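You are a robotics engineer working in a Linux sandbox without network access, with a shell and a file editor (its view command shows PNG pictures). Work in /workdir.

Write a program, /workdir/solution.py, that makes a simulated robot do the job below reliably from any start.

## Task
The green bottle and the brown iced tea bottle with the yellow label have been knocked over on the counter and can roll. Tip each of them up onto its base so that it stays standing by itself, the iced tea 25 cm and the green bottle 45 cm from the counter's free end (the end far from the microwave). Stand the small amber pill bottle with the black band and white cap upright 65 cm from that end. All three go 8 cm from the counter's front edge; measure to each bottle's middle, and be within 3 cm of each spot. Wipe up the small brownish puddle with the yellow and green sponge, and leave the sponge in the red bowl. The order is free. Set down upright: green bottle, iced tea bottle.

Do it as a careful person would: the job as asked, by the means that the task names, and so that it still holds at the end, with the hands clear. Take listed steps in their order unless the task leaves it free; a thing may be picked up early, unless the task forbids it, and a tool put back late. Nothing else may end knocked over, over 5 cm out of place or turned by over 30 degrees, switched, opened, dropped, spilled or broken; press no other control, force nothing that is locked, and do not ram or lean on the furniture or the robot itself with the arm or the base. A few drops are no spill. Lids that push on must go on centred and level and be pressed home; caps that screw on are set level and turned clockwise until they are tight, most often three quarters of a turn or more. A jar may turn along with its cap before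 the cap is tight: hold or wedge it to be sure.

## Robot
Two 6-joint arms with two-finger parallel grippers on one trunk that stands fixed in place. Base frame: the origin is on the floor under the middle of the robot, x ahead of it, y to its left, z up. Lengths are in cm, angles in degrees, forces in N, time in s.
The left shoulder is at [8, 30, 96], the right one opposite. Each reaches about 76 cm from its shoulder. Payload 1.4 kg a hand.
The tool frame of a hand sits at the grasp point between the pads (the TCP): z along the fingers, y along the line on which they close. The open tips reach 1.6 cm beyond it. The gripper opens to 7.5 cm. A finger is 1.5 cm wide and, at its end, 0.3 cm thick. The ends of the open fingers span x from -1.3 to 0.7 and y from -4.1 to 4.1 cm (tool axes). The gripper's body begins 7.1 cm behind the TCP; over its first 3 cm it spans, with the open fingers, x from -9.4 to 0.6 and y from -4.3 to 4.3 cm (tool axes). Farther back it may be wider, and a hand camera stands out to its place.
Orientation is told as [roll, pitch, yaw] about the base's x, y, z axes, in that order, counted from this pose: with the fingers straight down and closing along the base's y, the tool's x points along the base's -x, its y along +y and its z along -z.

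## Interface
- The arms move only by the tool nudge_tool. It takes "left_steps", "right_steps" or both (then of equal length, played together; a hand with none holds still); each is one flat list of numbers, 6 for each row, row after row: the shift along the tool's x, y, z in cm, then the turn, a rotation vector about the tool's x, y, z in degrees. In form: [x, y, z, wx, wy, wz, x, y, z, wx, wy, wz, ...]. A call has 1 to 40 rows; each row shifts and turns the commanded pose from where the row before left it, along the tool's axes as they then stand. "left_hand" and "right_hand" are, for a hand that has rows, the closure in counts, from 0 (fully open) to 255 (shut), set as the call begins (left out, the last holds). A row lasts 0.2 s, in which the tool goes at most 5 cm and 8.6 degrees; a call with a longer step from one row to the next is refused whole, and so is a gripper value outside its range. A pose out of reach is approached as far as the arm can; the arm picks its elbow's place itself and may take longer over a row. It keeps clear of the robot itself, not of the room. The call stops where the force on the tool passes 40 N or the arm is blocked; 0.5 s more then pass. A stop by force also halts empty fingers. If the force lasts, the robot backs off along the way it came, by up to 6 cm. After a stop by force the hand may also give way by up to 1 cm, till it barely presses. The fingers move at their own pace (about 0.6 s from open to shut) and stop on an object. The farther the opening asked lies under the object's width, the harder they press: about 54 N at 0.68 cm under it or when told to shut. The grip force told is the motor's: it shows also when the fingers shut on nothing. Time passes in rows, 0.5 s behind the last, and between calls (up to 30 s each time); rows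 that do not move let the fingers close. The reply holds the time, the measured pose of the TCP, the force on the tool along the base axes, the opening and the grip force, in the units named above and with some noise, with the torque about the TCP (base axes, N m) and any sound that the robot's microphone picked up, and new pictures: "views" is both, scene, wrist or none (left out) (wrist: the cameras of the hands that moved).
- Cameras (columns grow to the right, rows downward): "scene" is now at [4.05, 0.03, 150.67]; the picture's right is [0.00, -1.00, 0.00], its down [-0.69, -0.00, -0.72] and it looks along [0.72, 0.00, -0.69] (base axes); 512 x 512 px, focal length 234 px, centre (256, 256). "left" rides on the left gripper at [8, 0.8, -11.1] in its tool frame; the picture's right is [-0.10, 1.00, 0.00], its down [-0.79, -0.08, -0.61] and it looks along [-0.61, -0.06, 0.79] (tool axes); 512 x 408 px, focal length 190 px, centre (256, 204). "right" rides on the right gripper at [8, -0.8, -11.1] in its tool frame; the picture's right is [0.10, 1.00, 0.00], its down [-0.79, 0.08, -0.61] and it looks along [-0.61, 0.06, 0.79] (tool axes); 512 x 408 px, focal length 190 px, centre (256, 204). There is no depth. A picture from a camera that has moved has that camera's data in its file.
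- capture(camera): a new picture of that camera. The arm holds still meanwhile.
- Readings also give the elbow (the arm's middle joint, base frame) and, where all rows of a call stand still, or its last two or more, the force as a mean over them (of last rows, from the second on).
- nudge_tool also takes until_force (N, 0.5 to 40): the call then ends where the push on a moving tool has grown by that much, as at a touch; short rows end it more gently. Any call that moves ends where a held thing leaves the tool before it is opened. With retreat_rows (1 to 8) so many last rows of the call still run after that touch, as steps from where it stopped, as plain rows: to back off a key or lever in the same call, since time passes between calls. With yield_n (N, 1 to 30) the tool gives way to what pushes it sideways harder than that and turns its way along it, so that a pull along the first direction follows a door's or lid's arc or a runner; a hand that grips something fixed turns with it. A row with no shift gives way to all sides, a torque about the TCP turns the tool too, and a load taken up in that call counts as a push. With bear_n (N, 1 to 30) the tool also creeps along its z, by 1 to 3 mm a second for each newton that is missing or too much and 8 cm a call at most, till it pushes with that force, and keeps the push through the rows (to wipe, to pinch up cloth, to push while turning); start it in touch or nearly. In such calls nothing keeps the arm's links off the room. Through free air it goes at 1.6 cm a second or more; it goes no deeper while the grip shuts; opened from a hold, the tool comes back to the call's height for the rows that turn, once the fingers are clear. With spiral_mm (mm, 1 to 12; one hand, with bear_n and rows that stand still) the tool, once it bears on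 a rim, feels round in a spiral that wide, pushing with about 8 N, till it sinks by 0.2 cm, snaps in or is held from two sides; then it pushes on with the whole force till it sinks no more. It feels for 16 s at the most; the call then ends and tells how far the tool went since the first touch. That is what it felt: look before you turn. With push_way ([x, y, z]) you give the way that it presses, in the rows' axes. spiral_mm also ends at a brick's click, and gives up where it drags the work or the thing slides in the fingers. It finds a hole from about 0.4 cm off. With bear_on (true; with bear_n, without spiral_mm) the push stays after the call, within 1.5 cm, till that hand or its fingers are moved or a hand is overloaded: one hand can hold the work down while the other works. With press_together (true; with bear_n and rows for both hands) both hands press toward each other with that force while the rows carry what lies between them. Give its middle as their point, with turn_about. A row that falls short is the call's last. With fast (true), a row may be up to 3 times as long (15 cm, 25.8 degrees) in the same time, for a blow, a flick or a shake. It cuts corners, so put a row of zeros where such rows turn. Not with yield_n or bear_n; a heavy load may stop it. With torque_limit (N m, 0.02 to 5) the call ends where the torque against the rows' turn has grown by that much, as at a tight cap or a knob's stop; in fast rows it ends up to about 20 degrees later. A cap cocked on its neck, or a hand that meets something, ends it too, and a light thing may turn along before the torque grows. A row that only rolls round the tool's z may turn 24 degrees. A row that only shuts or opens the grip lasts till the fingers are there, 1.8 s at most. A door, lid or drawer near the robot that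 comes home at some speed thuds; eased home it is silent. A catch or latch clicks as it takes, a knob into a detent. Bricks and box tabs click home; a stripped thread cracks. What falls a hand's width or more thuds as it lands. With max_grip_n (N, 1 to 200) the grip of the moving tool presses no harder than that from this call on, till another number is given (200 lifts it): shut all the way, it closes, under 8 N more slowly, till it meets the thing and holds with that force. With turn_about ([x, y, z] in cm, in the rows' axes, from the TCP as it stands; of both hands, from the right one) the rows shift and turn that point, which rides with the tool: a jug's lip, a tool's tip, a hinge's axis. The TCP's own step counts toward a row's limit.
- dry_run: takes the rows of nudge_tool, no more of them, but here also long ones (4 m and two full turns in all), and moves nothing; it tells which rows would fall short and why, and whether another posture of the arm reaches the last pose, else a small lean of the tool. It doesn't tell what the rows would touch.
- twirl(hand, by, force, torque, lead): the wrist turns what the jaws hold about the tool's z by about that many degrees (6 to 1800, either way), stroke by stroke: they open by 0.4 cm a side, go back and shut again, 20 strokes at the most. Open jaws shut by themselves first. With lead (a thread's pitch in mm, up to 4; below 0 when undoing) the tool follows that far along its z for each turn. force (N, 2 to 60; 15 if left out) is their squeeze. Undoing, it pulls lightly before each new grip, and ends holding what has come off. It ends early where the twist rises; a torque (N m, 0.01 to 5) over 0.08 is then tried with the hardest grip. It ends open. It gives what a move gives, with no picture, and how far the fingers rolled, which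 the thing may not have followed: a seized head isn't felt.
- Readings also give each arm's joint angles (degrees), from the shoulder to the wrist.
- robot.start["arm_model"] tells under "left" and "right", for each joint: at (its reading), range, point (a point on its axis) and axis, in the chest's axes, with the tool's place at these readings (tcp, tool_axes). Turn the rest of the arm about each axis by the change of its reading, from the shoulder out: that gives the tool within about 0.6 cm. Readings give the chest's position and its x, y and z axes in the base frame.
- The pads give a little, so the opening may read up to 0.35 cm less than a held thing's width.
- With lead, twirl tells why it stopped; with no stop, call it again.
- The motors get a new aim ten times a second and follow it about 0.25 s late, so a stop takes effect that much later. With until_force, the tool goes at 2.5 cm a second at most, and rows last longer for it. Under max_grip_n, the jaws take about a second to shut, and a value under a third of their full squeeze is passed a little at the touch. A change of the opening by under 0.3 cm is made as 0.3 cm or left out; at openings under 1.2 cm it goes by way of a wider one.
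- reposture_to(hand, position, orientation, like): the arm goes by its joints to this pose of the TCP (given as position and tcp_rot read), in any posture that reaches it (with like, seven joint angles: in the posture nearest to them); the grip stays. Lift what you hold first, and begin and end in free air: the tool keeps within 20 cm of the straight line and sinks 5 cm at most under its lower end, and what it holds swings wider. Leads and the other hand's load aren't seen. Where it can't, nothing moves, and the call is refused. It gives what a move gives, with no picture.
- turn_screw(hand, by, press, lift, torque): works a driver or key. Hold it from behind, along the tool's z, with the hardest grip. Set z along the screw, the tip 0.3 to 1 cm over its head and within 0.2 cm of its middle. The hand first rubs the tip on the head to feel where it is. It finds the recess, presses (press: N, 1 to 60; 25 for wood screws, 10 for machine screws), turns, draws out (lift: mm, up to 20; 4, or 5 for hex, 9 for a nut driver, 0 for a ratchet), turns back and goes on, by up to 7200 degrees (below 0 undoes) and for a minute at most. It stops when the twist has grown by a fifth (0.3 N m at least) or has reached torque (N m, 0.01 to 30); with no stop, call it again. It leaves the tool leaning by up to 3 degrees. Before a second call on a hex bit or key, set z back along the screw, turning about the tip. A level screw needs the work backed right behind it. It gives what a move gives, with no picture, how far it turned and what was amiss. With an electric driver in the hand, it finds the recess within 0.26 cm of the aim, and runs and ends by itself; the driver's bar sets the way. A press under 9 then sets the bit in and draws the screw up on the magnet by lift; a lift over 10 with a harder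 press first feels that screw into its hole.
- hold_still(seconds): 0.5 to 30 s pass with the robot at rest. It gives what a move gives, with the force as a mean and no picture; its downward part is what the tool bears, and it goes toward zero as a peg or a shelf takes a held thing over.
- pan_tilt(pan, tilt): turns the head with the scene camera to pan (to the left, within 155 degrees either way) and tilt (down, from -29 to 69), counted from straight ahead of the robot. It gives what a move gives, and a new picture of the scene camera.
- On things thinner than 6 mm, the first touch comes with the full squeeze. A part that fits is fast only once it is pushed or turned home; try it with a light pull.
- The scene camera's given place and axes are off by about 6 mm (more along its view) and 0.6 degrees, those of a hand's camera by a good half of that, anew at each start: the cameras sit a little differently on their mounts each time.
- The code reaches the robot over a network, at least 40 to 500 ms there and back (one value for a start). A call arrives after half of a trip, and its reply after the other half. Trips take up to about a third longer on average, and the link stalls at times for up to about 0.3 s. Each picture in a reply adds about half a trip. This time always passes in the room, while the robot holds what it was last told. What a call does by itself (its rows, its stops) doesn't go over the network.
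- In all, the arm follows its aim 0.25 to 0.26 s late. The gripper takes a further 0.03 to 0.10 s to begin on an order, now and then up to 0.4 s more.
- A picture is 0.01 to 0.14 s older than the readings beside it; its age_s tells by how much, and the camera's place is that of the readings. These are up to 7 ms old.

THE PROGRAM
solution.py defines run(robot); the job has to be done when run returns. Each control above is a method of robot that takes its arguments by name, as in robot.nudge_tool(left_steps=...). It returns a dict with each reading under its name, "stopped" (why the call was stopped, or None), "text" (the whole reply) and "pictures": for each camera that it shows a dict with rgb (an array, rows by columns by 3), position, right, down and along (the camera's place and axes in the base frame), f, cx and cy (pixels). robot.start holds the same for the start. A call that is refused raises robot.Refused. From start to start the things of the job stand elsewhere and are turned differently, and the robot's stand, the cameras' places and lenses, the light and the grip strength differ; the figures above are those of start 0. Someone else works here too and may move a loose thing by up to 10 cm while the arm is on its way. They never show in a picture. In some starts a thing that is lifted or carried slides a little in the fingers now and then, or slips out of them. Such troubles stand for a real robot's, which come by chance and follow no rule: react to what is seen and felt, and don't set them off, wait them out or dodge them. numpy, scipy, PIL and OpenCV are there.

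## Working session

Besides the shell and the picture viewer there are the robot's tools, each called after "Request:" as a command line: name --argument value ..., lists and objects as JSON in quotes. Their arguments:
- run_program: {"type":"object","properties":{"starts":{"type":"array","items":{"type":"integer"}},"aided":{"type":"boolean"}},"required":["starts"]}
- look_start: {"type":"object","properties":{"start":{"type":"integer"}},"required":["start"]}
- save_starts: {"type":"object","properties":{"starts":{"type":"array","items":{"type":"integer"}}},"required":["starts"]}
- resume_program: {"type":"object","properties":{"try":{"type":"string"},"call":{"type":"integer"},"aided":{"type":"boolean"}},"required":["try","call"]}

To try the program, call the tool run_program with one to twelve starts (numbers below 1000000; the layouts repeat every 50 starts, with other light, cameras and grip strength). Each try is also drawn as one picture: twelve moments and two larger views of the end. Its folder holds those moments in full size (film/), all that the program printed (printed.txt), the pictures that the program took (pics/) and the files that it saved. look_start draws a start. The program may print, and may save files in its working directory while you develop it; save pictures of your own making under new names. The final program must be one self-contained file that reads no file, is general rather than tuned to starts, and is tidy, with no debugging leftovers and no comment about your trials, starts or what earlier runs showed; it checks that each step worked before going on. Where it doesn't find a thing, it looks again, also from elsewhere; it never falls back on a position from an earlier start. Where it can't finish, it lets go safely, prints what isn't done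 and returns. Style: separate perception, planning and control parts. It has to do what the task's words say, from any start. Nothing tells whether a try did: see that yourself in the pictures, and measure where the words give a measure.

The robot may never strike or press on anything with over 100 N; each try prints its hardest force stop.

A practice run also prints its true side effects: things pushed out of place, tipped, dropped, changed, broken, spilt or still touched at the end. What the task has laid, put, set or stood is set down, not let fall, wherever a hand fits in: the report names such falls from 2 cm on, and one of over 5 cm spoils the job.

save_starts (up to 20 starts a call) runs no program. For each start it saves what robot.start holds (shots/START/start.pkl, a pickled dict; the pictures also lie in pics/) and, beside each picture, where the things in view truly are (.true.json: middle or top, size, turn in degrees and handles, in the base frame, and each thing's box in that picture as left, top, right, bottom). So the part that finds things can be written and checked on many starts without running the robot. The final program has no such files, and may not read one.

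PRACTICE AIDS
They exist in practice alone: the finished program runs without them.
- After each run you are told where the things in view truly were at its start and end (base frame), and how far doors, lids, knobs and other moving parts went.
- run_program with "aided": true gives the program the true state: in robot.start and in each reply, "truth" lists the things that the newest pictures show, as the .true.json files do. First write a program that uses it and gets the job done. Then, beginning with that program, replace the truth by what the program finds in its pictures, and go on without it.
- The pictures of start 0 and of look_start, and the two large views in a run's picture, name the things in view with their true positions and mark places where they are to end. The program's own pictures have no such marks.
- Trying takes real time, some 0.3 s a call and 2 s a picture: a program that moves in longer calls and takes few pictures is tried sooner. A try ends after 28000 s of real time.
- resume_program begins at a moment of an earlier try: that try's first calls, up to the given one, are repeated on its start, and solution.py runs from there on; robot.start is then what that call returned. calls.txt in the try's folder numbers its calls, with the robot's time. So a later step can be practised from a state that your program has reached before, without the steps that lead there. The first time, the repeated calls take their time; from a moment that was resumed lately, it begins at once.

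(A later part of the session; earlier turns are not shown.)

```bash
cd /workdir; cat parts/20_world.py parts/30_percept.py
```

```text
# ======================================================================================
# The things and the room
# ======================================================================================

COUNTER_TOP = 92.5
COUNTER_DEPTH = 68.0
FULL_OPENING = 7.5
FROM_FRONT_EDGE = 8.0


def band(low, high, low_radius, high_radius=None):
    """Outline points of a slice of a round thing."""
    ring = heading(np.arange(0.0, 360.0, 18.0))
    return np.vstack([ring * low_radius + UP * low, ring * (high_radius or low_radius) + UP * high])


def slab(low, high):
    """Outline points of a layer of the sponge, whose corners are rounded."""
    outline = [(4.5, 2.4), (4.3, 2.8), (3.9, 3.0)]
    return np.array([(x * sx, y * sy, z) for (x, y), sx, sy, z
                     in product(outline, (-1, 1), (-1, 1), (low, high))])


@dataclass(frozen=True, eq=False)
class Kind:
    """What a thing looks like. Its frame lies in its base, with z toward its top."""

    name: str
    parts: tuple            # (colour, outline points) of convex parts, from base to top
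    tubes: tuple            # (low, high, inner radius, outer radius) of what can be bumped
    marker: int             # the part whose colour gives the thing away
    width: float = 0.0      # where it is gripped
    hold: float = 0.0       # height of the grip over its base
    from_end: float = 0.0   # a bottle's spot, from the counter's free end
    core: tuple = (0, 0)    # half length and width of a box that the tubes are wrapped round

    @property
    def height(self):
        return self.tubes[-1][1]

    @property
    def outline(self):
        return np.vstack([points for _, points in self.parts])

    @property
    def spheres(self):
        """Outline points, and balls along the axis that fill the gaps between them."""
        core = [(0, 0, z, min(outer, z, self.height - z)) for low, high, _, outer in self.tubes
                for z in np.arange(low + 1.5, high, 2.5)]
        points = self.outline[::1 if len(self.outline) < 50 else 3]
        return np.vstack([np.pad(points, ((0, 0), (0, 1))), core])


TEA = Kind("iced tea bottle",
           ((None, band(0, 4.0, 3.2, 3.3)), ("label", band(4.0, 11.55, 3.33)),
            (None, band(11.55, 16.9, 3.3, 1.9)), (None, band(16.9, 18.45, 1.8)),
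            ("teal", band(18.45, 20.5, 2.05))),
           ((0, 14.5, None, 3.3), (14.5, 20.6, None, 2.3)), 4, 6.6, 9.0, 25.0)
GREEN = Kind("green bottle",
             (("green", np.vstack([band(0, 0.9, 2.1, 2.7), band(0.9, 9, 2.7)])),
              ("green", np.vstack([band(9, 10.6, 2.7, 2.3), band(10.6, 13.1, 2.3, 1.3)])),
              ("green", band(13.1, 15.3, 1.55))),
             ((0, 11, None, 2.7), (11, 15.3, None, 1.8)), 0, 5.4, 6.8, 45.0)
PILLS = Kind("pill bottle",
             (("pills", band(0, 6.2, 2.35)), ("black", band(6.2, 10.5, 2.35)),
              (None, band(10.5, 11.3, 2.4)), ("white", band(11.3, 12.4, 2.7))),
             ((0, 11, None, 2.35), (11, 12.4, None, 2.7)), 3, 4.7, 7.5, 65.0)
SPONGE = Kind("sponge", (("yellow", slab(0, 2.4)), ("scourer", slab(2.4, 3.1))),
              ((0, 3.1, None, 0.6),), 1, 6.0, 2.2, core=(3.9, 2.4))
BOWL = Kind("red bowl",
            (("red", np.vstack([band(0, 1.8, 3.5, 5.2), band(3.8, 5.9, 6.3, 7.0)])),),
            ((0, 0.7, None, 4.4), (0.7, 1.8, 3.9, 5.2), (1.8, 3.0, 5.0, 5.9),
             (3.0, 4.4, 5.7, 6.5), (4.4, 5.9, 6.3, 7.0)), 0)
BOTTLES = (GREEN, TEA, PILLS)
KINDS = BOTTLES + (SPONGE, BOWL)


@dataclass(eq=False)
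class Thing:
    kind: Kind
    pose: np.ndarray

    @property
    def axis(self):
        return self.pose[:3, 2]

    @property
    def middle(self):
        return self.pose[:3, 3] + self.axis * self.kind.height / 2

    @property
    def upright(self):
        return self.axis[2] > 0.9

    @property
    def tall(self):
        return self.upright and self.kind in BOTTLES

    def moved(self, change):
        return Thing(self.kind, change @ self.pose)

    def distance(self, points):
        """Distance of points from the surface, negative inside."""
        local = (points - self.pose[:3, 3]) @ self.pose[:3, :3]
        x, y = (np.maximum(np.abs(local[..., i]) - self.kind.core[i], 0) for i in (0, 1))
        along, radius = local[..., 2], np.hypot(x, y)
        nearest = np.inf
        for low, high, inner, outer in self.kind.tubes:
            a = np.maximum(low - along, along - high)
            b = radius - outer if inner is None else np.maximum(inner - radius, radius - outer)
            gap = np.hypot(np.maximum(a, 0), np.maximum(b, 0)) + np.minimum(np.maximum(a, b), 0)
            nearest = np.minimum(nearest, gap)
        return nearest


def standing(kind, place, yaw=0.0):
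    return Thing(kind, frame(turn("z", yaw), [place[0], place[1], COUNTER_TOP]))


def lying(kind, middle, yaw):
    axis = heading(float(yaw))
    centre = np.array([middle[0], middle[1], COUNTER_TOP + kind.width / 2])
    return Thing(kind, axis_frame(axis, centre - axis * kind.height / 2))


@dataclass
class Counter:
    """The counter's frame: x from the front edge to the wall, y from the free end."""

    pose: np.ndarray

    def point(self, depth, from_end):
        return self.pose[:3, :3] @ [depth, from_end, 0.0] + self.pose[:3, 3]

    def local(self, points):
        return (points - self.pose[:3, 3]) @ self.pose[:3, :3]

    def spot(self, kind):
        return self.point(FROM_FRONT_EDGE, kind.from_end)

    def inset(self, points):
        """How far points lie inside the outline of the top."""
        x, y, _ = np.moveaxis(self.local(points), -1, 0)
        return np.minimum(np.minimum(x, y), COUNTER_DEPTH - x)

    def distance(self, points):
        x, y, z = np.moveaxis(self.local(points), -1, 0)
        handles = np.where(z < -6, 2.0, 0.0)
        gaps = np.stack([-x - handles, -y, z])
        block = np.linalg.norm(np.maximum(gaps, 0), axis=0) + np.minimum(gaps.max(0), 0)
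        return np.minimum(block, COUNTER_DEPTH - x)


@dataclass
class World:
    """What is known of the counter, in the frame of the scene view that showed it."""

    view: "View"
    counter: Counter
    things: dict
    clutter: list
    puddle: np.ndarray = None

    def others(self, *kinds):
        return [thing for kind, thing in self.things.items() if kind not in kinds] + self.clutter

# ======================================================================================
# Perception
# ======================================================================================

COUNTER_COLOUR = np.array([1.10, 0.98, 0.91], np.float32)
SLAB_THICKNESS = 3.0
BALL = unit([p for p in product((-1, 0, 1), repeat=3) if any(p)])


def ramp(value, low, high):
    """Rises from 0 at low to 1 at high (falls if high is the smaller)."""
    return np.clip((value - low) / (high - low), 0, 1)


def between(value, low, high, soft):
    return ramp(value, low - soft, low + soft) * ramp(value, high + soft, high - soft)


COLOURS = {
    "green": lambda h, s, v: between(h, 88, 155, 8) * ramp(s, 0.14, 0.32) * ramp(v, 0.3, 0.5),
    "scourer": lambda h, s, v: between(h, 95, 162, 10) * ramp(s, 0.10, 0.24) * ramp(v, 0.4, 0.6),
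    "teal": lambda h, s, v: between(h, 158, 205, 8) * ramp(s, 0.12, 0.34) * ramp(v, 0.35, 0.55),
    "yellow": lambda h, s, v: between(h, 37, 75, 6) * ramp(s, 0.25, 0.42) * ramp(v, 0.6, 0.9),
    "amber": lambda h, s, v: between(h, 12, 45, 5) * ramp(s, 0.40, 0.60) * ramp(v, 0.4, 0.6),
    "brown": lambda h, s, v: between(h, 0, 30, 5) * ramp(s, 0.30, 0.50),
    "red": lambda h, s, v: between(h, -16, 7, 4) * ramp(s, 0.42, 0.66) * ramp(v, 0.5, 0.8),
    "white": lambda h, s, v: ramp(s, 0.35, 0.22) * ramp(v, 1.4, 2.1),
    "black": lambda h, s, v: ramp(v, 0.70, 0.42),
    "vivid": lambda h, s, v: ramp(s, 0.42, 0.58),
}
MIXTURES = {"label": ("yellow", "white"), "pills": ("amber", "white"), "foreign": ("vivid", "white")}


def grid(x_range, y_range, per_cm, height=COUNTER_TOP):
    """Points of a level raster; rows run along x, columns along y."""
    x, y = np.meshgrid(np.arange(*x_range, 1 / per_cm), np.arange(*y_range, 1 / per_cm), indexing="ij")
    return np.stack([x, y, np.full_like(x, height)], -1)


def camera_pose(picture):
    axes = np.stack([picture["right"], picture["down"], picture["along"]], 1)
    return frame(Rotation.from_matrix(axes).as_matrix(), picture["position"])


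class View:
    """A picture, its camera's pose, and which of its pixels the robot may cover."""

    def __init__(self, picture, pose, robot_parts, counter=None, grey=None):
        self.pose, self.focal = pose, picture["f"]
        self.centre = np.array([picture["cx"], picture["cy"]]) - 0.5
        self.rgb = np.asarray(picture["rgb"], np.float32)
        self.size = np.array(self.rgb.shape[1::-1])
        self.free = 1 - self.mask([(s[:, None, :3] + 1.08 * s[:, None, 3:] * BALL).reshape(-1, 3)
                                   for s in robot_parts], grow=2)
        self.grey = self.counter_colour(counter) if grey is None else grey
        self.rgb = self.rgb * (COUNTER_COLOUR / self.grey)
        hue, saturation, value = cv2.split(cv2.cvtColor(self.rgb, cv2.COLOR_RGB2HSV))
        self.hsv = (hue + 60) % 360 - 60, saturation, value
        self.maps = {}

    def counter_colour(self, counter):
        """The colour in which this camera shows the grey marble."""
        points = self.hit(np.mgrid[:self.size[0]:4, :self.size[1]:4].T)
        inside = (counter.inset(points) > 2 if counter else
                  np.all(np.abs(points[..., :2] - [63, 12]) < [22, 28], -1))
        colours = self.rgb[::4, ::4]
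        marble = inside & (self.free[::4, ::4] > 0) & (colours.min(2) > 0.6 * colours.max(2))
        colours = colours[marble] if marble.sum() > 50 else colours.reshape(-1, 3)
        return np.maximum(np.median(colours, 0), 5).astype(np.float32)

    def project(self, points):
        local = (points - self.pose[:3, 3]) @ self.pose[:3, :3]
        return self.centre + self.focal * local[..., :2] / np.maximum(local[..., 2:], 0.3)

    def rays(self, pixels):
        flat = (np.asarray(pixels, float) - self.centre) / self.focal
        return np.concatenate([flat, np.ones_like(flat[..., :1])], -1) @ self.pose[:3, :3].T

    def hit(self, pixels, height=COUNTER_TOP):
        """Where the pixels' rays meet a level plane."""
        rays = self.rays(pixels)
        return self.pose[:3, 3] + rays * (height - self.pose[2, 3]) / np.minimum(rays[..., 2:], -1e-3)

    def sample(self, image, points):
        pixels = np.clip(self.project(points), -10, 2000).astype(np.float32)
        return cv2.remap(image, pixels[..., 0], pixels[..., 1], cv2.INTER_LINEAR)

    def outline(self, points):
        return cv2.convexHull(self.project(points).astype(np.float32))[:, 0]

    def mask(self, point_sets, grow=0):
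        mask = np.zeros(self.size[::-1], np.uint8)
        for points in point_sets:
            if ((points - self.pose[:3, 3]) @ self.pose[:3, 2]).max() > 0.3:
                cv2.fillConvexPoly(mask, np.round(self.outline(points)).astype(np.int32), 1)
        return cv2.dilate(mask, np.ones((2 * grow + 1,) * 2, np.uint8)).astype(np.float32)

    def clear_of(self, things, grow=2):
        """Pixels that show neither the robot nor these things."""
        return self.free * (1 - self.mask([transform(t.pose, points) for t in things
                                           for _, points in t.kind.parts], grow))

    def colour(self, name):
        """How much each pixel looks like a colour, from 0 to 1."""
        if name not in self.maps:
            self.maps[name] = (np.minimum(sum(self.colour(part) for part in MIXTURES[name]), 1)
                               if name in MIXTURES else COLOURS[name](*self.hsv).astype(np.float32))
        return self.maps[name]


# ---- the counter and the puddle ----------------------------------------------------------

def steps_along_rows(image, valid, width):
    """For each row that has one, the place of a clear fall from about 1 to about 0."""
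    kernel = np.repeat([[1.0, -1.0]], width, 1) / width
    fall = cv2.filter2D(image, -1, kernel) * (cv2.blur(valid, (2 * width + 1, 1)) > 0.99)
    rows = np.flatnonzero(fall.max(1) > 0.7)
    return rows, fall.argmax(1)[rows]


def robust_line(u, v):
    """Slope, offset and supporters of the gently sloped line v(u) that most points lie on."""
    best = np.zeros(len(u), bool)
    for slope in np.arange(-0.15, 0.151, 0.01):
        offsets = v - slope * u
        near = np.abs(offsets[:, None] - offsets) < 0.5
        if near.size and near.sum(1).max() > best.sum():
            best = near[near.sum(1).argmax()]
    return (*np.polyfit(u[best], v[best], 1), best) if best.sum() >= 24 else None


def find_counter(view):
    """The front edge is where the cabinet's wood ends, the free end where the wall does."""
    points = np.swapaxes(grid((15, 55), (-70, 80), 4, COUNTER_TOP - SLAB_THICKNESS), 0, 1)
    wood = view.sample(view.colour("brown"), points)
    front = points[steps_along_rows(wood, view.sample(view.free, points), 6)]
    points = grid((30, 90), (-100, 0), 4)
    wall = view.sample(view.colour("white"), points)
    end = points[steps_along_rows(wall, view.sample(view.free, points), 16)]
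    front_line, end_line = robust_line(front[:, 1], front[:, 0]), robust_line(end[:, 0], end[:, 1])
    if front_line is None or end_line is None:
        return None
    slope, offset, _ = front_line
    end = end[end_line[2]].mean(0) - [0, 0.125, 0]
    y = (end[1] + slope * (end[0] - offset)) / (1 + slope**2)
    return Counter(frame(turn("z", -np.degrees(np.arctan(slope))), [offset + slope * y, y, COUNTER_TOP]))


def brown_tint(view, points, per_cm, things):
    """How much yellower than the bare marble each raster point is; 0 where it is hidden."""
    seen = view.sample(view.clear_of(things), points) > 0.99
    seen &= cv2.erode(np.uint8(view.sample(view.colour("vivid"), points) < 0.5), np.ones((3, 3))) > 0
    weight = cv2.GaussianBlur(np.float32(seen), (0, 0), 0.6 * per_cm)
    rgb = cv2.GaussianBlur(view.sample(view.rgb, points) * seen[..., None], (0, 0), 0.6 * per_cm)
    tint = np.log((rgb[..., 1] + 0.05 * weight + 1e-6) / (rgb[..., 2] + 0.05 * weight + 1e-6))
    if not seen.any():
        return np.zeros_like(tint), seen
    return np.where(seen, tint - np.median(tint[seen]), 0), seen


def find_puddle(view, counter, things):
    """Points on the counter that the largest brownish patch covers."""
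    points = transform(counter.pose, grid((1, 56), (2, 125), 3, 0.0).reshape(-1, 3))
    points = points.reshape(165, -1, 3)
    tint, _ = brown_tint(view, points, 3, things)
    count, labels = cv2.connectedComponents(np.uint8(tint > 0.055))
    cores = [np.sum((labels == n) & (tint > 0.09)) for n in range(1, count)]
    if not cores or max(cores) < 8 * 3**2:
        return None
    return points[labels == 1 + np.argmax(cores)]


# ---- things ------------------------------------------------------------------------------

class Window:
    """Compares a thing's coloured outline with the part of a view around it."""

    def __init__(self, view, thing, margin=2.5, others=()):
        self.view, self.kind = view, thing.kind
        points = transform(thing.pose, np.vstack([points for _, points in thing.kind.parts]))
        self.per_cm = view.focal / max(np.linalg.norm(thing.middle - view.pose[:3, 3]), 10)
        pixels = view.project(points)
        low = np.clip(pixels.min(0) - margin * self.per_cm, 0, view.size - 8).astype(int)
        high = np.clip(pixels.max(0) + margin * self.per_cm, low + 8, view.size).astype(int)
        self.stride = int(np.ceil(np.sqrt(np.prod(high - low) / 5000)))
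        rows, columns = (slice(low[i], high[i], self.stride) for i in (1, 0))
        self.pixels = np.mgrid[rows, columns][::-1].reshape(2, -1).T.astype(np.float32)

        def cut(image):
            size = self.stride | 1
            return cv2.blur(image, (size, size))[rows, columns].ravel()

        self.weight = cut(view.clear_of(others, 0) if others else view.free)
        self.seen = {colour: cut(view.colour(colour)) for colour, _ in thing.kind.parts if colour}

    def outside(self, pose):
        """For each part, from the farthest on: its colour and each pixel's distance from it."""
        eye = (self.view.pose[:3, 3] - pose[:3, 3]) @ pose[:3, 2]
        for colour, points in sorted(self.kind.parts, key=lambda p: -abs(p[1][:, 2].mean() - eye)):
            corners = self.view.outline(transform(pose, points))
            edges = np.roll(corners, -1, 0) - corners
            normals = np.float32(unit(edges[:, ::-1] * [1, -1]))
            yield colour, (normals @ self.pixels.T - (normals * corners).sum(1)[:, None]).max(0)

    def painted(self, pose, softness=1.0):
        paint = {colour: 0.0 for colour in self.seen}
        for colour, distance in self.outside(pose):
            cover = np.clip(0.5 - (distance - 0.3) / (1.5 * softness * self.stride), 0, 1)
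            for name in paint:
                paint[name] = np.maximum(paint[name], cover) if name == colour else paint[name] * (1 - cover)
        return paint

    def misfit(self, pose, softness):
        return np.concatenate([self.weight * (paint - self.seen[colour])
                               for colour, paint in self.painted(pose, softness).items()])

    def match(self, pose):
        """About 1 if each colour fills its part and stays out of the surroundings."""
        distance = np.min([distance for _, distance in self.outside(pose)], 0) / self.per_cm
        around = self.weight * (distance > 0.4) * (distance < 1.4)
        scores, sizes = [], []
        for colour, paint in self.painted(pose).items():
            area = (paint * self.weight).sum()
            scores.append((paint * self.weight * self.seen[colour]).sum() / (area + 1)
                          - 1.5 * (around * self.seen[colour]).sum() / (around.sum() + 1))
            sizes.append(min(area * (self.stride / self.per_cm) ** 2 / 4, 1))
        return np.dot(scores, sizes) / max(sum(sizes), 1)


RESTING = np.array([3.0, 3.0, 0.0, 0.0, 0.0, 30.0])


def refine(views, thing, freedom=RESTING, axes=np.eye(3), pivot=None, others=()):
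    """Fit a thing's pose to views. Freedom: the likely shifts and turns along the given axes."""
    pivot = thing.middle if pivot is None else pivot
    free = np.flatnonzero(freedom)

    def moved(values):
        change = np.zeros(6)
        change[free] = values * np.where(free < 3, 1, 8)
        twist = Rotation.from_rotvec(axes @ change[3:], degrees=True).as_matrix()
        return frame(twist, pivot - twist @ pivot + axes @ change[:3]) @ thing.pose

    spread = freedom[free] / np.where(free < 3, 1, 8)
    values = np.zeros(len(free))
    for softness, margin in ((3.0, 4.0), (1.0, 1.8)):
        windows = [Window(view, Thing(thing.kind, moved(values)), margin, others) for view in views]

        def residuals(v):
            return np.concatenate([w.misfit(moved(v), softness) for w in windows] + [2 * v / spread])

        def slopes(v):
            here = residuals(v)
            return np.stack([(residuals(v + 0.03 * step) - here) / 0.03 for step in np.eye(len(v))], 1)

        values = least_squares(residuals, values, slopes, method="lm", max_nfev=14, xtol=1e-3).x
    return Thing(thing.kind, moved(values)), [w.match(moved(values)) for w in windows]


def resting_guesses(view, kind, pixel):
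    """Ways in which a thing could rest so that its marker part shows at this pixel."""
    marker = kind.parts[kind.marker][1].mean(0)
    guesses = [standing(kind, (0, 0), yaw) for yaw in (range(0, 180, 30) if kind is SPONGE else [0])]
    if kind in BOTTLES:
        guesses += [lying(kind, (0, 0), yaw) for yaw in range(0, 360, 20)]
    for guess in guesses:
        centre = transform(guess.pose, marker[None])[0]
        yield Thing(kind, shifted(guess.pose, view.hit(pixel, centre[2]) - centre))


def blobs(view, mask, counter, least_area):
    """Pixels of each patch of the mask that is over the counter and large enough (cm2)."""
    count, labels, stats, centres = cv2.connectedComponentsWithStats(np.uint8(mask))
    for n in range(1, count):
        place = view.hit(centres[n], COUNTER_TOP + 5)
        area = stats[n, cv2.CC_STAT_AREA] * (np.linalg.norm(place - view.pose[:3, 3]) / view.focal) ** 2
        if area > least_area and counter.inset(place) > -6 and counter.local(place)[1] < 135:
            yield np.argwhere(labels == n)[:, ::-1]


def find_thing(view, counter, kind, others=()):
    """The best match for a kind of thing that rests on the counter, and how good it is."""
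    marked = view.colour(kind.parts[kind.marker][0]) * view.clear_of(others, 0) > 0.5
    marked = cv2.morphologyEx(np.uint8(marked), cv2.MORPH_OPEN, np.ones((4, 4)))
    rough = [(Window(view, guess, others=others).match(guess.pose), guess)
             for pixels in blobs(view, marked, counter, 4.0)
             for guess in resting_guesses(view, kind, pixels.mean(0))
             if counter.inset(guess.middle) > 0]
    rough.sort(key=lambda pair: -pair[0])
    chosen = rough[:3] + [pair for pair in rough[3:] if pair[1].upright][:1]
    fits = [refine([view], guess, others=others) for _, guess in chosen]
    thing, (match,) = max(fits, key=lambda fit: fit[1], default=(None, [0.0]))
    return thing, match


def find_clutter(view, counter, things):
    """Upright cylinders around whatever else stands on the counter."""
    odd = cv2.morphologyEx(np.uint8(view.colour("foreign") * view.clear_of(things, 3) > 0.5),
                           cv2.MORPH_CLOSE, np.ones((3, 3)))
    top = grid((0, COUNTER_DEPTH + 1), (0, 141), 1 / 4, 0.0).reshape(-1, 3)
    odd = cv2.morphologyEx(odd * np.uint8(view.mask([transform(counter.pose, top + [1, 1, 0])])),
                           cv2.MORPH_OPEN, np.ones((7, 7)))
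    clutter = []
    for pixels in blobs(view, odd, counter, 12.0):
        eye = view.pose[:3, 3]
        ground = (view.hit(pixels) - eye)[:, :2]
        away = unit(ground.mean(0))
        near, far = (ground @ away).min(), (ground @ away).max()
        radius = np.clip(np.ptp(ground @ [-away[1], away[0]]) / 2, 3, 6)
        height = np.clip((eye[2] - COUNTER_TOP) * (1 - (near + 2 * radius) / far) + 4, 8, 28)
        kind = Kind("something else", ((None, band(0, height, radius)),), ((0, height, None, radius),), 0)
        clutter.append(standing(kind, eye[:2] + away * (near + radius)))
    return clutter


# ---- where a hand's camera really is -----------------------------------------------------

def marble(view, points, counter, things):
    """The counter's pattern on a raster of 4 points a cm, and where it is in sight."""
    seen = (view.sample(view.clear_of(things, 3), points) > 0.99) & (counter.inset(points) > 0.5)
    grey = np.log(view.rgb.mean(2) + 0.1)
    fine = cv2.resize(points.astype(np.float32), None, fx=2, fy=2, interpolation=cv2.INTER_LINEAR)
    grey = cv2.resize(view.sample(grey, fine), points.shape[1::-1], interpolation=cv2.INTER_AREA)

    def smooth(sigma):
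        weight = cv2.GaussianBlur(np.float32(seen), (0, 0), sigma)
        return cv2.GaussianBlur(grey * seen, (0, 0), sigma) / np.maximum(weight, 1e-3)

    return np.float32(np.tanh((smooth(1.2) - smooth(7.0)) / 0.15) * seen), seen


def pattern_matches(wrist, scene, counter, things, search):
    """Pixels of the wrist view and the places on the counter that the scene view gives them."""
    half, reach = 12, int(4 * search)
    eye = wrist.pose[:3, 3]
    middle = eye + 14 * wrist.pose[:3, 2]
    points = grid((middle[0] - 30, middle[0] + 30), (middle[1] - 30, middle[1] + 30), 4)
    (near, near_seen), (far, far_seen) = (marble(v, points, counter, things) for v in (wrist, scene))
    near_seen &= unit(points - eye)[..., 2] < -0.3
    pixels, places = [], []
    starts = range(half + reach, len(points) - half - reach, 10)
    for i, j in product(starts, starts):
        patch = np.s_[i - half:i + half + 1, j - half:j + half + 1]
        if near_seen[patch].mean() < 0.8 or far_seen[patch].mean() < 0.7:
            continue
        area = far[i - half - reach:i + half + reach + 1, j - half - reach:j + half + reach + 1]
        scores = cv2.matchTemplate(area, near[patch], cv2.TM_CCOEFF_NORMED)
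        a, b = np.unravel_index(scores.argmax(), scores.shape)
        if scores[a, b] < 0.5 or min(a, b) == 0 or max(a, b) == 2 * reach:
            continue
        peak = [(s[0] - s[2]) / (2 * (s[0] - 2 * s[1] + s[2]) - 1e-9)
                for s in (scores[a - 1:a + 2, b], scores[a, b - 1:b + 2])]
        pixels.append(wrist.project(points[i, j]))
        places.append(points[i, j] + np.array([a - reach + peak[0], b - reach + peak[1], 0]) / 4)
    return np.reshape(pixels, (-1, 2)), np.reshape(places, (-1, 3))


def locate_hand(wrist, tool, scene, counter, things):
    """Move a wrist view to where its pattern fits the scene view; the tool's pose, or None."""
    expected, pivot = wrist.pose, tool[:3, 3]
    spread = np.array([0.8, 0.8, 0.8, 4.0, 4.0, 4.0])

    def correction(change):
        twist = Rotation.from_rotvec(change[3:], degrees=True).as_matrix()
        return frame(twist, pivot - twist @ pivot + change[:3])

    change, agreeing = np.zeros(6), 0
    for search in (4.5, 3.0, 1.5, 1.0):
        pixels, places = pattern_matches(wrist, scene, counter, things, search)

        def gaps(c):
            wrist.pose = correction(c) @ expected
            return np.linalg.norm(wrist.hit(pixels) - places, axis=1)

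        def residuals(c, tolerance):
            wrist.pose = correction(c) @ expected
            gap = (wrist.hit(pixels) - places)[:, :2]
            size = (gap**2).sum(1, keepdims=True) / tolerance**2 + 1e-9
            return np.concatenate([(gap / 0.3 * np.sqrt(np.log1p(size) / size)).ravel(), c / spread])

        for tolerance in (search / 3, search / 5):
            change = least_squares(residuals, change, args=(tolerance,), max_nfev=30).x
        agreeing = np.sum(gaps(change) < 0.3)
    if agreeing < 12 or np.any(np.abs(change) > 3.5 * spread):
        wrist.pose = expected
        return None
    return correction(change) @ tool
```

```bash
cd /workdir; cat parts/40_plan.py
```

```text
# ======================================================================================
# Planning
# ======================================================================================

PARKED = np.array([-80.0, -25.0, 90.0, 55.0, 90.0, 0.0])
TRUNK = Thing(Kind("trunk", (), ((0, 160, None, 9.0),), 0), frame())
ROOM = 2.0          # wanted between the robot and anything else
JOINT_ROOM = 12.0   # wanted between a joint and its limit
USABLE = 0.25       # the least share of either that will do
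LIFT = 3.0


class Trouble(Exception):
    """A step cannot be planned, or did not go as planned."""


class Space:
    """The room that an arm has. Its fingers may come close to the counter and to `near`."""

    def __init__(self, arm, counter, obstacles, near=(), opening=FULL_OPENING, load=None):
        self.arm, self.load = arm, load
        self.obstacles, self.near = [counter, TRUNK, *obstacles, *near], [counter, *near]
        groups = arm.hand_spheres(opening)
        if load is not None:
            groups.append(placed(load.pose, load.kind.spheres))
        self.hand = np.vstack(groups)
        self.fingers = len(groups[0]) + len(groups[1])

    def gaps(self, joints):
        """For each obstacle, the distance of each of the arm's spheres from it."""
        links = np.concatenate(self.arm.link_spheres(joints), -2)[..., 2:, :] + [0, 0, 0, 0.5]
        spheres = np.concatenate([placed(self.arm.pose(joints), self.hand), links], -2)
        for obstacle in self.obstacles:
            yield obstacle, obstacle.distance(spheres[..., :3]) - spheres[..., 3]

    def clearance(self, joints):
        return np.min([gap.min(-1) for _, gap in self.gaps(joints)], 0)

    def rate(self, poses):
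        """From 1 (ample room) down, for each row of tool poses that belong together."""
        joints = self.arm.joints(poses)
        rating = np.minimum(self.arm.margin(joints).min(-1) / JOINT_ROOM, 1)
        reached = rating > USABLE
        if reached.any():
            for obstacle, gap in self.gaps(joints[reached]):
                if any(obstacle is other for other in self.near):
                    gap[..., :self.fingers] *= 5
                rating[reached] = np.minimum(rating[reached], gap.min((-1, -2)) / ROOM)
        return rating

    def route(self, start, goal):
        """Joint angles along a free way; a load is kept low over the counter if it can be."""
        ends = np.stack([start, goal])
        room = min(ROOM, self.clearance(ends).min() - 0.2)
        joint_room = min(6.0, self.arm.margin(ends).min() - 0.5)

        def free(path):
            return (self.arm.margin(path) > joint_room) & (self.clearance(path) > room)

        direct = joint_line(start, goal)
        for path in ([self.level(direct)] if self.load else []) + [direct]:
            if free(path).all():
                return path
        stops = connect(start, goal, free)
        if stops is None:
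            raise Trouble(f"the {self.arm.side} arm finds no free way")
        return joint_line(*shorten(stops, free))

    def level(self, path):
        """The same way, with the load's lowest point passing evenly from end to end."""
        poses = self.arm.pose(path)
        lowest = transform(poses @ self.load.pose, self.load.kind.outline)[..., 2].min(-1)
        poses[:, 2, 3] += np.linspace(lowest[0], lowest[-1], len(path)) - lowest
        return self.arm.joints(poses)


def joint_distance(a, b):
    return np.linalg.norm((a - b) * [1, 1, 1, 0.6, 0.5, 0.3], axis=-1)


def joint_line(*stops):
    return np.vstack([np.linspace(a, b, int(joint_distance(a, b) / 1.5) + 2)
                      for a, b in zip(stops, stops[1:])])


def connect(start, goal, free):
    """Stops of a free way in joint space, from two random trees that grow toward each other."""
    random = np.random.default_rng(0)
    trees = [[start]], [[goal]]

    def grow(tree, target, steps):
        branch = min(tree, key=lambda branch: joint_distance(branch[-1], target))
        path = joint_line(branch[-1], target)[:steps]
        count = np.argmin(np.append(free(path), False))
        if count > 1:
            tree.append(branch + [path[count - 1]])
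        return tree[-1], count == len(path)

    for attempt in range(600):
        near = start + random.random() * (goal - start) + random.normal(0, 35, 6)
        branch, _ = grow(trees[attempt % 2], near - [0, 15, 10, 0, 0, 0], 16)
        other, met = grow(trees[1 - attempt % 2], branch[-1], None)
        if met:
            return (branch + other[-2::-1])[::(-1) ** attempt]
    return None


def shorten(stops, free):
    random = np.random.default_rng(0)
    for _ in range(60):
        i, j = sorted(random.random(2) * (len(stops) - 1))
        a, b = (stops[int(t)] + t % 1 * (stops[int(t) + 1] - stops[int(t)]) for t in (i, j))
        if int(i) < int(j) and free(joint_line(a, b)).all():
            stops = stops[:int(i) + 1] + [a, b] + stops[int(j) + 1:]
    return stops


# ---- grips, and the sites where things are taken and put -----------------------------------

def hover(tool, tall):
    """Where the open hand waits before it takes a thing, and goes after letting go."""
    closing, ahead = tool[..., :3, 1], tool[..., :3, 2] * [1, 1, 0]
    offset = 4 * UP - 7 * unit(ahead) if tall else 7.5 * UP - 2.5 * ahead
    return shifted(tool, offset - closing * (offset * closing).sum(-1, keepdims=True))


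@cache
def grips(kind):
    """Poses that a thing can have in the tool's frame, and what speaks against each."""
    along, offsets, depth, best = (([1, 0, 0], (-3, -2, -1, 0, 1, 2, 3), 0.0, 35) if kind is SPONGE
                                   else (UP, (-1.5, 0, 1.5), 0.4, 57))
    spheres = np.vstack(Arm("left").hand_spheres(FULL_OPENING)[2:])
    found = []
    for slant, offset in product(range(-120, 121, 5), offsets):
        tool = frame(turn("y", -slant) @ FINGERS_DOWN, kind.hold * UP + offset * np.array(along))
        grip = np.linalg.inv(backed(tool, -depth))
        room = (Thing(kind, grip).distance(spheres[:, :3]) - spheres[:, 3]).min()
        if room > 0.7:
            found.append((grip, 0.06 * abs(offset) + 0.005 * abs(abs(slant) - best)
                          + 0.4 * max(ROOM - room, 0)))
    return found


def spins(step):
    """Turns of a thing about its own axis."""
    return frame(spin(np.arange(0, 360, step)[:, None] * UP))


@dataclass
class Site:
    """Alternatives for a thing, each one pose or a run of poses, and their costs."""

    kind: Kind
    poses: np.ndarray
    costs: np.ndarray
    opening: float = FULL_OPENING
    bowl: Thing = None

    @property
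    def tall(self):
        return Thing(self.kind, self.poses[0, 0]).tall

    def only(self, keep):
        return replace(self, poses=self.poses[keep], costs=self.costs[keep])

    def clear_of(self, things, room):
        spheres = placed(self.poses, self.kind.spheres)
        keep = np.ones(len(self.poses), bool)
        for thing in things:
            keep &= (thing.distance(spheres[..., :3]) - spheres[..., 3]).min((1, 2)) > room
        return self.only(keep)

    def above(self, tool):
        """From where the hand lowers the thing."""
        if self.bowl:
            return shifted(tool, 5.5 * UP - 2.5 * tool[..., :3, 2] * [1, 1, 0])
        return shifted(tool, LIFT * UP)

    def rate(self, arm, world, grip):
        """The tool's poses and a score for each alternative; -inf where it will not do."""
        tools = self.poses @ np.linalg.inv(grip)
        near = [self.bowl] if self.bowl else []
        space = Space(arm, world.counter, world.others(self.kind, *(t.kind for t in near)), near,
                      self.opening)
        away = [] if self.bowl else [hover(tools[:, -1:], self.tall)]
        rating = space.rate(np.concatenate([tools, self.above(tools[:, :1]), *away], 1))
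        lean = np.abs(tools[:, 0, 2, 1])
        return tools, np.where((rating > USABLE) & (lean < 0.45), rating - self.costs - lean, -np.inf)

    def best(self, arm, world, grip, like=None):
        """The tool's poses and the score of the best alternative, or of one like a given pose."""
        if not len(self.poses):
            return None, -np.inf
        tools, scores = self.rate(arm, world, grip)
        if like is not None:
            scores = scores - 0.6 * np.linalg.norm(tools[:, 0, :3, :3] - like[:3, :3], axis=(1, 2))
        return tools[scores.argmax()], scores.max()


def site_of(thing):
    """A resting thing, in all the poses that the closing fingers will take alike."""
    if thing.kind is not SPONGE:
        poses = thing.pose @ spins(10 if thing.tall else 12)
        return Site(thing.kind, poses[:, None], np.zeros(len(poses)))
    angles = np.array(list(product((0, 180), (-12, 0, 12), (-12, 0, 12))), float)
    grip_point = frame(position=SPONGE.hold * UP)
    poses = thing.pose @ grip_point @ frame(turn("zxz", angles)) @ np.linalg.inv(grip_point)
    return Site(SPONGE, poses[:, None], 0.02 * np.abs(angles[:, 2]))


def upright_on_spot(world, kind):
    poses = standing(kind, world.counter.spot(kind)).pose @ spins(6)
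    return Site(kind, poses[:, None], np.zeros(len(poses))).clear_of(world.others(kind), 1.0)


def into_bowl(arms, world):
    """Ways for the sponge to lie in the bowl or to hang just over that; low and level is best."""
    bowl, poses, costs = world.things[BOWL], [], []
    for arm, short, swing, pitch, height in product(
            arms, (0, 0.8, 1.6, 2.4), (-16, 0, 16), (-24, -16, -8, 0, 8, 16, 24), np.arange(3.7, 7.0, 0.6)):
        outward = bearing(bowl.middle - arm.base)
        centre = bowl.pose[:3, 3] - short * heading(outward) + height * UP
        poses.append(backed(frame(turn("yz", [-pitch, outward + swing]), centre), SPONGE.height / 2))
        costs.append(0.15 * short + 0.006 * abs(pitch) + 0.3 * (height - 3.7))
    poses = (np.array(poses)[:, None] @ spins(180)).reshape(-1, 1, 4, 4)
    return Site(SPONGE, poses, np.repeat(costs, 2), SPONGE.width + 0.6, bowl).clear_of([bowl], -0.2)


def across_puddle(world):
    """Strokes of the sponge, lane by lane, that cover the puddle."""
    def span(values, inset):
        half = max(np.ptp(values) / 2 - inset, 0.5)
        return (values.min() + values.max()) / 2 + np.array([-half, half])

    lanes = int(np.hypot(*np.ptp(world.puddle[:, :2], axis=0)) / 3.5) + 1
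    runs, costs = [], []
    for yaw, inset in product(range(0, 360, 12), (-1.5, 0.5, 2.5)):
        rotation, ends = turn("z", yaw), []
        along, across, _ = (world.puddle @ rotation).T
        for number, lane in enumerate(np.linspace(*span(across, 1.2), max(lanes, 2))):
            beside = np.abs(across - lane)
            stroke = span(along[beside < beside.min() + 2.5], inset)[::(-1) ** number]
            ends += [(end, lane, COUNTER_TOP) for end in stroke]
        runs.append(frame(rotation, ends @ rotation.T))
        costs.append(0.1 * (inset + 1.5))
    return Site(SPONGE, np.array(runs), np.array(costs), SPONGE.width).clear_of(world.others(SPONGE), 1.5)


def free_places(world, thing):
    """Where a thing may rest for a while, the same way up as now; and its poses to a place."""
    kind = thing.kind
    rest = standing if thing.upright else lying
    yaws = [0] if thing.tall else range(0, 180, 20) if kind is SPONGE else range(0, 360, 30)
    depths = (7.5, 11, 16, 22) if kind is SPONGE else (15, 21, 27)
    poses = np.array([rest(kind, world.counter.point(depth, from_end), yaw).pose
                      for depth, from_end, yaw in product(depths, range(20, 106, 5), yaws)])
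    spots = [standing(other, world.counter.spot(other)) for other in BOTTLES if other is not kind]
    wet = [] if world.puddle is None else [standing(BOWL, world.puddle.mean(0))]
    site = Site(kind, poses[:, None], 0.004 * np.linalg.norm(poses[:, :3, 3] - thing.pose[:3, 3], axis=1))
    site = site.clear_of(world.others(kind) + spots + wet, 4.0)
    alike = spins(20 if thing.tall else 180)
    return Site(kind, (site.poses @ alike).reshape(-1, 1, 4, 4), site.costs.repeat(len(alike))), len(alike)


def stopover(arms, world, thing, target):
    """The free places from which a thing can be taken anew and brought to a target."""
    site, alike = free_places(world, thing)
    onward = np.full(len(site.poses), -np.inf)
    for arm, (grip, cost) in product(arms, grips(thing.kind)):
        score = target.best(arm, world, grip)[1] - cost
        if len(onward) and np.isfinite(score):
            onward = np.maximum(onward, site.rate(arm, world, grip)[1] + score)
    onward = onward.reshape(-1, alike).max(1).repeat(alike)
    return replace(site, costs=site.costs + np.max(onward, initial=0) - onward).only(np.isfinite(onward))


@dataclass
class Grasp:
    arm: Arm
    grip: np.ndarray
    tool: np.ndarray
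    score: float


def best_grasp(arms, world, thing, target, like=None):
    """The grasp that best serves both for taking a thing and for its target, or None."""
    source, options = site_of(thing), []
    for arm, (grip, cost) in product(arms, grips(thing.kind)):
        tools, score = source.best(arm, world, grip, like)
        if np.isfinite(score):
            options.append(Grasp(arm, grip, tools[0], score - cost))
    best = None
    for grasp in sorted(options, key=lambda grasp: -grasp.score):
        if best and grasp.score + 1 <= best.score:
            break
        score = grasp.score + target.best(grasp.arm, world, grasp.grip)[1]
        if score > (best.score if best else -np.inf):
            best = replace(grasp, score=score)
    return best
```

```bash
cd /workdir; cat parts/50_control.py parts/60_job.py dev/spy.py dev/b.sh
```

```text
# ======================================================================================
# Control
# ======================================================================================

STILL = np.zeros((1, 6))


class Hand:
    """One arm: follows tool paths and gives its newest readings."""

    def __init__(self, rig, side):
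        self.rig, self.side, self.arm = rig, side, Arm(side)
        self.mount = np.linalg.inv(self.read_pose) @ camera_pose(rig.reply["pictures"][side])
        self.grey = None

    def reading(self, name):
        return self.rig.reply[f"{self.side}_{name}"]

    @property
    def read_pose(self):
        return frame(turn("xyz", self.reading("tcp_rot")) @ FINGERS_DOWN, self.reading("position"))

    @property
    def pose(self):
        return self.arm.corrected(self.read_pose, self.read_pose, 1)

    @property
    def joints(self):
        return np.delete(self.reading("joint angles"), 2)

    @property
    def width(self):
        return self.reading("grip_width")

    @property
    def spheres(self):
        return [placed(self.pose, group) for group in self.arm.hand_spheres(self.width)]

    def nudge(self, rows, **options):
        steps = [float(value) for value in np.ravel(rows)]
        self.rig.reply = self.rig.robot.nudge_tool(**{f"{self.side}_steps": steps}, **options)
        return self.rig.reply

    def run(self, path, pace, **options):
        """Go along poses as the arm reads them, at about `pace` cm a row."""
        rows = paced_rows(path, pace)
        for first in range(0, len(rows), 40):
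            reply = self.nudge(rows[first:first + 40], **options)
            if reply["stopped"]:
                raise Trouble(f"the {self.side} arm was stopped: {reply['stopped']}")
            if "out of reach" in reply["text"]:
                return

    def follow(self, joints, pace=2.5):
        self.run(self.arm.forward(joints)[0], pace)
        if joint_distance(self.joints, joints[-1]) > 12:
            raise Trouble(f"the {self.side} arm did not arrive")

    def move(self, *targets, pace=1.2, **options):
        stops = [self.pose, *targets]
        path = np.vstack([line(a, b) for a, b in zip(stops, stops[1:])])
        self.run(self.arm.as_read(path), pace, **options)

    def settle(self, target, tolerance=0.25):
        """Go straight to a pose and take out what the soft joints leave over."""
        for _ in range(3):
            distance, twist = pose_gap(self.pose, target)
            if distance < tolerance and twist < 6 * tolerance:
                return
            self.move(target)
        if pose_gap(self.pose, target)[0] > 1.5:
            raise Trouble(f"the {self.side} hand did not arrive")

    def bearing_down(self, force):
        return {"bear_n": force, "push_way": [float(v) for v in -self.pose[2, :3]]}

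    def touch_down(self, force):
        """Lower the hand till what it holds rests on something."""
        for _ in range(4):
            height = self.pose[2, 3]
            if self.nudge(STILL.repeat(6, 0), **self.bearing_down(force))["stopped"]:
                raise Trouble(f"the {self.side} arm was stopped: {self.rig.reply['stopped']}")
            if height - self.pose[2, 3] < 0.3:
                return

    def grip(self, opening, force=200):
        closure = int(round(255 * (1 - min(opening / FULL_OPENING, 1))))
        self.nudge(STILL.repeat(5, 0), max_grip_n=force, **{f"{self.side}_hand": closure})


def paced_rows(path, pace):
    """Evenly paced steps along a dense path that start and end gently."""
    def steps(poses):
        step = np.linalg.inv(poses[:-1]) @ poses[1:]
        return np.hstack([step[:, :3, 3], twist_of(step[:, :3, :3])])

    fine = steps(path)
    size = np.maximum(np.linalg.norm(fine[:, :3], axis=1), np.linalg.norm(fine[:, 3:], axis=1) / 2.4)
    along = np.concatenate([[0], np.cumsum(size + 1e-6)])
    count = int(along[-1] / pace) + (3 if along[-1] > pace else 1)
    speed = np.minimum(1, np.minimum(np.arange(count) + 1, count - np.arange(count)) / 3)
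    marks = np.interp(np.concatenate([[0], np.cumsum(speed)]) / speed.sum() * along[-1],
                      along, np.arange(len(path)))
    index = np.minimum(marks.astype(int), len(fine) - 1)
    part = fine[index] * (marks - index)[:, None]
    return steps(path[index] @ frame(spin(part[:, 3:]), part[:, :3]))


class Rig:
    """The robot, with its two hands and three cameras."""

    def __init__(self, robot):
        self.robot, self.reply = robot, robot.start
        self.hands = {side: Hand(self, side) for side in SIDES}

    def turn_head(self, pan, tilt):
        self.reply = self.robot.pan_tilt(pan=float(pan), tilt=float(tilt))

    def scene_view(self, counter=None):
        picture = self.reply["pictures"]["scene"]
        parts = [group for hand in self.hands.values()
                 for group in hand.spheres + hand.arm.link_spheres(hand.joints)]
        return View(picture, camera_pose(picture), parts, counter)

    def wrist_view(self, hand, counter):
        view = View(self.reply["pictures"][hand.side], hand.pose @ hand.mount, hand.spheres[:-1],
                    counter, hand.grey)
        hand.grey = view.grey
        return view


# ======================================================================================
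# The job
# ======================================================================================

GRIP_FORCE = {TEA: 45, GREEN: 40, PILLS: 30, SPONGE: 12}


class Job:
    def __init__(self, robot):
        self.rig = Rig(robot)
        self.arms = [hand.arm for hand in self.rig.hands.values()]
        self.world = None

    def survey(self):
        self.rig.turn_head(0, 45)
        counter = find_counter(self.rig.scene_view())
        view = self.rig.scene_view(counter)
        things = {}
        for kind in (BOWL, SPONGE, TEA, PILLS, GREEN):
            thing, match = find_thing(view, counter, kind, list(things.values()))
            note("survey", kind.name, match, thing and counter.local(thing.middle), thing and thing.axis)
            if match > 0.45:
                things[kind] = thing
        clutter = find_clutter(view, counter, list(things.values()))
        self.world = World(view, counter, things, clutter, find_puddle(view, counter, [*things.values(), *clutter]))
        note("counter", counter.pose[:3, 3], "puddle", None if self.world.puddle is None else len(self.world.puddle) / 9)

    def look(self, hand, load=None):
        world = self.world
        hand.nudge(STILL, views="both")
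        view = self.rig.wrist_view(hand, world.counter)
        things = world.others() + ([load.moved(hand.pose)] if load else [])
        tool = locate_hand(view, hand.pose, world.view, world.counter, things)
        note("look", hand.side, hand.joints, None if tool is None else pose_gap(tool, hand.pose))
        if tool is not None:
            hand.arm.learn(hand.joints, tool)
        view.pose = hand.pose @ hand.mount
        return view

    def watch(self, hand, kind):
        view = self.look(hand)
        freedom = np.array([2.0, 2.0, 0.3, 0, 0, 15.0])
        thing, (match,) = refine([view], self.world.things[kind], freedom, others=self.world.others(kind))
        note("watch", kind.name, match, thing.middle - self.world.things[kind].middle, angle_between(thing.axis, self.world.things[kind].axis))
        shot(view, [thing])
        self.world.things[kind] = thing
        return thing

    def inspect(self, hand, load):
        view = self.look(hand, load)
        freedom = np.array([1.0, 0.2, 1.0, 2.0, 8.0, 2.0])
        scene = self.rig.scene_view(self.world.counter)
        thing, match = refine([view, scene], load.moved(hand.pose), freedom, hand.pose[:3, :3], hand.pose[:3, 3])
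        shot(scene, [thing])
        note("inspect", np.array(match), pose_gap(thing.pose, hand.pose @ load.pose), thing.middle, thing.axis)
        shot(view, [thing])
        return thing.moved(np.linalg.inv(hand.pose))

    def travel(self, hand, joints, load=None):
        world = self.world
        space = Space(hand.arm, world.counter, world.others(), opening=hand.width, load=load)
        hand.follow(space.route(hand.joints, joints), 1.5 if load else 2.5)

    def take(self, kind, goal):
        world, grasp = self.world, None
        for attempt in range(4):
            thing = world.things[kind]
            grasp = best_grasp(self.arms, world, thing, goal, grasp)
            if grasp is None:
                raise Trouble(f"no way to take the {kind.name}")
            hand = self.rig.hands[grasp.arm.side]
            note("grasp", hand.side, grasp.score, grasp.pose[:3, 3], grasp.pose[:3, 2])
            distance, twist = pose_gap(hand.pose, hover(grasp.pose, thing))
            if distance < 1.5 and twist < 6:
                break
            self.travel(hand, hand.arm.joints(hover(grasp.pose, thing)))
            self.watch(hand, kind)
        relative = np.linalg.inv(thing.pose) @ grasp.pose
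        hand.settle(hover(grasp.pose, thing))
        thing = self.watch(hand, kind)
        target = thing.pose @ relative
        hand.settle(hover(target, thing), 0.2)
        hand.move(target)
        hand.settle(target, 0.2)
        shot(self.look(hand), [thing])
        hand.grip(0, GRIP_FORCE[kind])
        note("gripped", hand.width, hand.pose[:3, 3] - target[:3, 3])
        load = world.things.pop(kind).moved(np.linalg.inv(hand.pose))
        hand.settle(shifted(hand.pose, LIFT * UP), 0.7)
        return hand, self.inspect(hand, load)

    def put(self, hand, load, goal):
        for attempt in range(3):
            tool, score = goal.release(hand.arm, self.world, load.pose)
            note("release", score, tool[:3, 3], tool[:3, 2])
            if not np.isfinite(score):
                raise Trouble("no way to set it down")
            distance, twist = pose_gap(hand.pose, goal.above(tool))
            if distance < 1.5 and twist < 6:
                break
            self.travel(hand, hand.arm.joints(goal.above(tool)), load)
            load = self.inspect(hand, load)
        hand.settle(goal.above(tool))
        hand.settle(shifted(tool, 0.7 * UP))
        hand.touch_down(4)
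        note("down", hand.pose[:3, 3] - tool[:3, 3], hand.width)
        load = self.inspect(hand, load)
        hand.grip(FULL_OPENING if load.kind is not SPONGE else 6.8)
        thing = self.world.things[load.kind] = load.moved(hand.pose)
        hand.move(hover(hand.pose, thing))
        self.travel(hand, PARKED)
        hand.grip(FULL_OPENING)

    def wipe(self, hand, load):
        tools, score = Wipe(self.world.puddle).release(hand.arm, self.world, load.pose)
        note("wipe", score, tools[:, :3, 3])
        self.travel(hand, hand.arm.joints(shifted(tools[0], LIFT * UP)), load)
        load = self.inspect(hand, load)
        hand.settle(shifted(tools[0], 0.7 * UP))
        hand.touch_down(5)
        note("down", hand.pose[:3, 3] - tools[0][:3, 3], hand.width)
        tools[:, 2, 3] = hand.pose[2, 3]
        hand.move(*tools[1:], pace=1.5, **hand.bearing_down(5))
        note("wiped", hand.pose[:3, 3] - tools[-1][:3, 3], hand.width)
        hand.settle(shifted(hand.pose, LIFT * UP), 0.7)
        return self.inspect(hand, load)

    def run(self):
        for hand in self.rig.hands.values():
            hand.follow(joint_line(hand.joints, PARKED))
        for kind in BOTTLES:
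            self.survey()
            goal = upright_at(kind, self.world.counter.spot(kind))
            self.put(*self.take(kind, goal), goal)
        self.survey()
        hand, load = self.take(SPONGE, Wipe(self.world.puddle))
        load = self.wipe(hand, load)
        self.put(hand, load, into_bowl(self.world.things[BOWL], self.arms))
        self.survey()


def run(robot):
    Job(robot).run()


# ---- development only ----
import pickle, traceback, time as _time
np.set_printoptions(precision=2, suppress=True, linewidth=200)
_LOG, _N = [], [0]
def note(*a):
    print(f"[{len(_LOG)}]", *[("%.2f" % x if isinstance(x, (float, np.floating)) else np.round(x, 2) if isinstance(x, tuple) else x) for x in a])
def shot(view, things):
    im = np.clip(view.rgb * 80, 0, 255); im[..., 2] += 50 * (1 - view.free); im = np.clip(im, 0, 255).astype('u1')
    for t in things:
        for c, p in t.kind.parts:
            o = view.outline(transform(t.pose, p))
            cv2.polylines(im, [(np.clip(o, -3000, 3000) * 16).astype('i4')], True, (255, 0, 255), 1, cv2.LINE_AA, 4)
    cv2.imwrite('fit_%03d_%d.png' % (len(_LOG), _N[0]), im[..., ::-1]); _N[0] += 1
class _Spy:
    def __init__(self, robot):
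        self._r, self.start, self.Refused = robot, robot.start, robot.Refused
        self._t = open('calls_full.txt', 'w')
    def __getattr__(self, name):
        def call(**k):
            r = getattr(self._r, name)(**k)
            _LOG.append((name, k, r))
            s = 'left' if 'left_steps' in k else 'right'
            self._t.write(f"[{len(_LOG)}] {name} {({a: (len(b) // 6 if 'steps' in a else b) for a, b in k.items()})} t={r.get('time')} p={r.get(s + '_position')} F={r.get(s + '_wrist_force')} w={r.get(s + '_grip_width')} g={r.get(s + '_grip_force')} stop={r.get('stopped')} | {r['text'][:r['text'].find('time')][:300]!r}\n"); self._t.flush()
            if r.get('stopped') or 'sound' in r: note('  reply:', r.get('stopped'), r.get('sound'))
            return r
        return call
_run = run
def run(robot):
    try:
        _run(_Spy(robot))
    except Exception:
        traceback.print_exc(file=__import__('sys').stdout)
    finally:
        pickle.dump((robot.start, _LOG), open('log.pkl', 'wb'))
#!/bin/bash
cd /workdir; cat parts/*.py dev/spy.py "$@" > solution.py; python3 -c "import solution"
```

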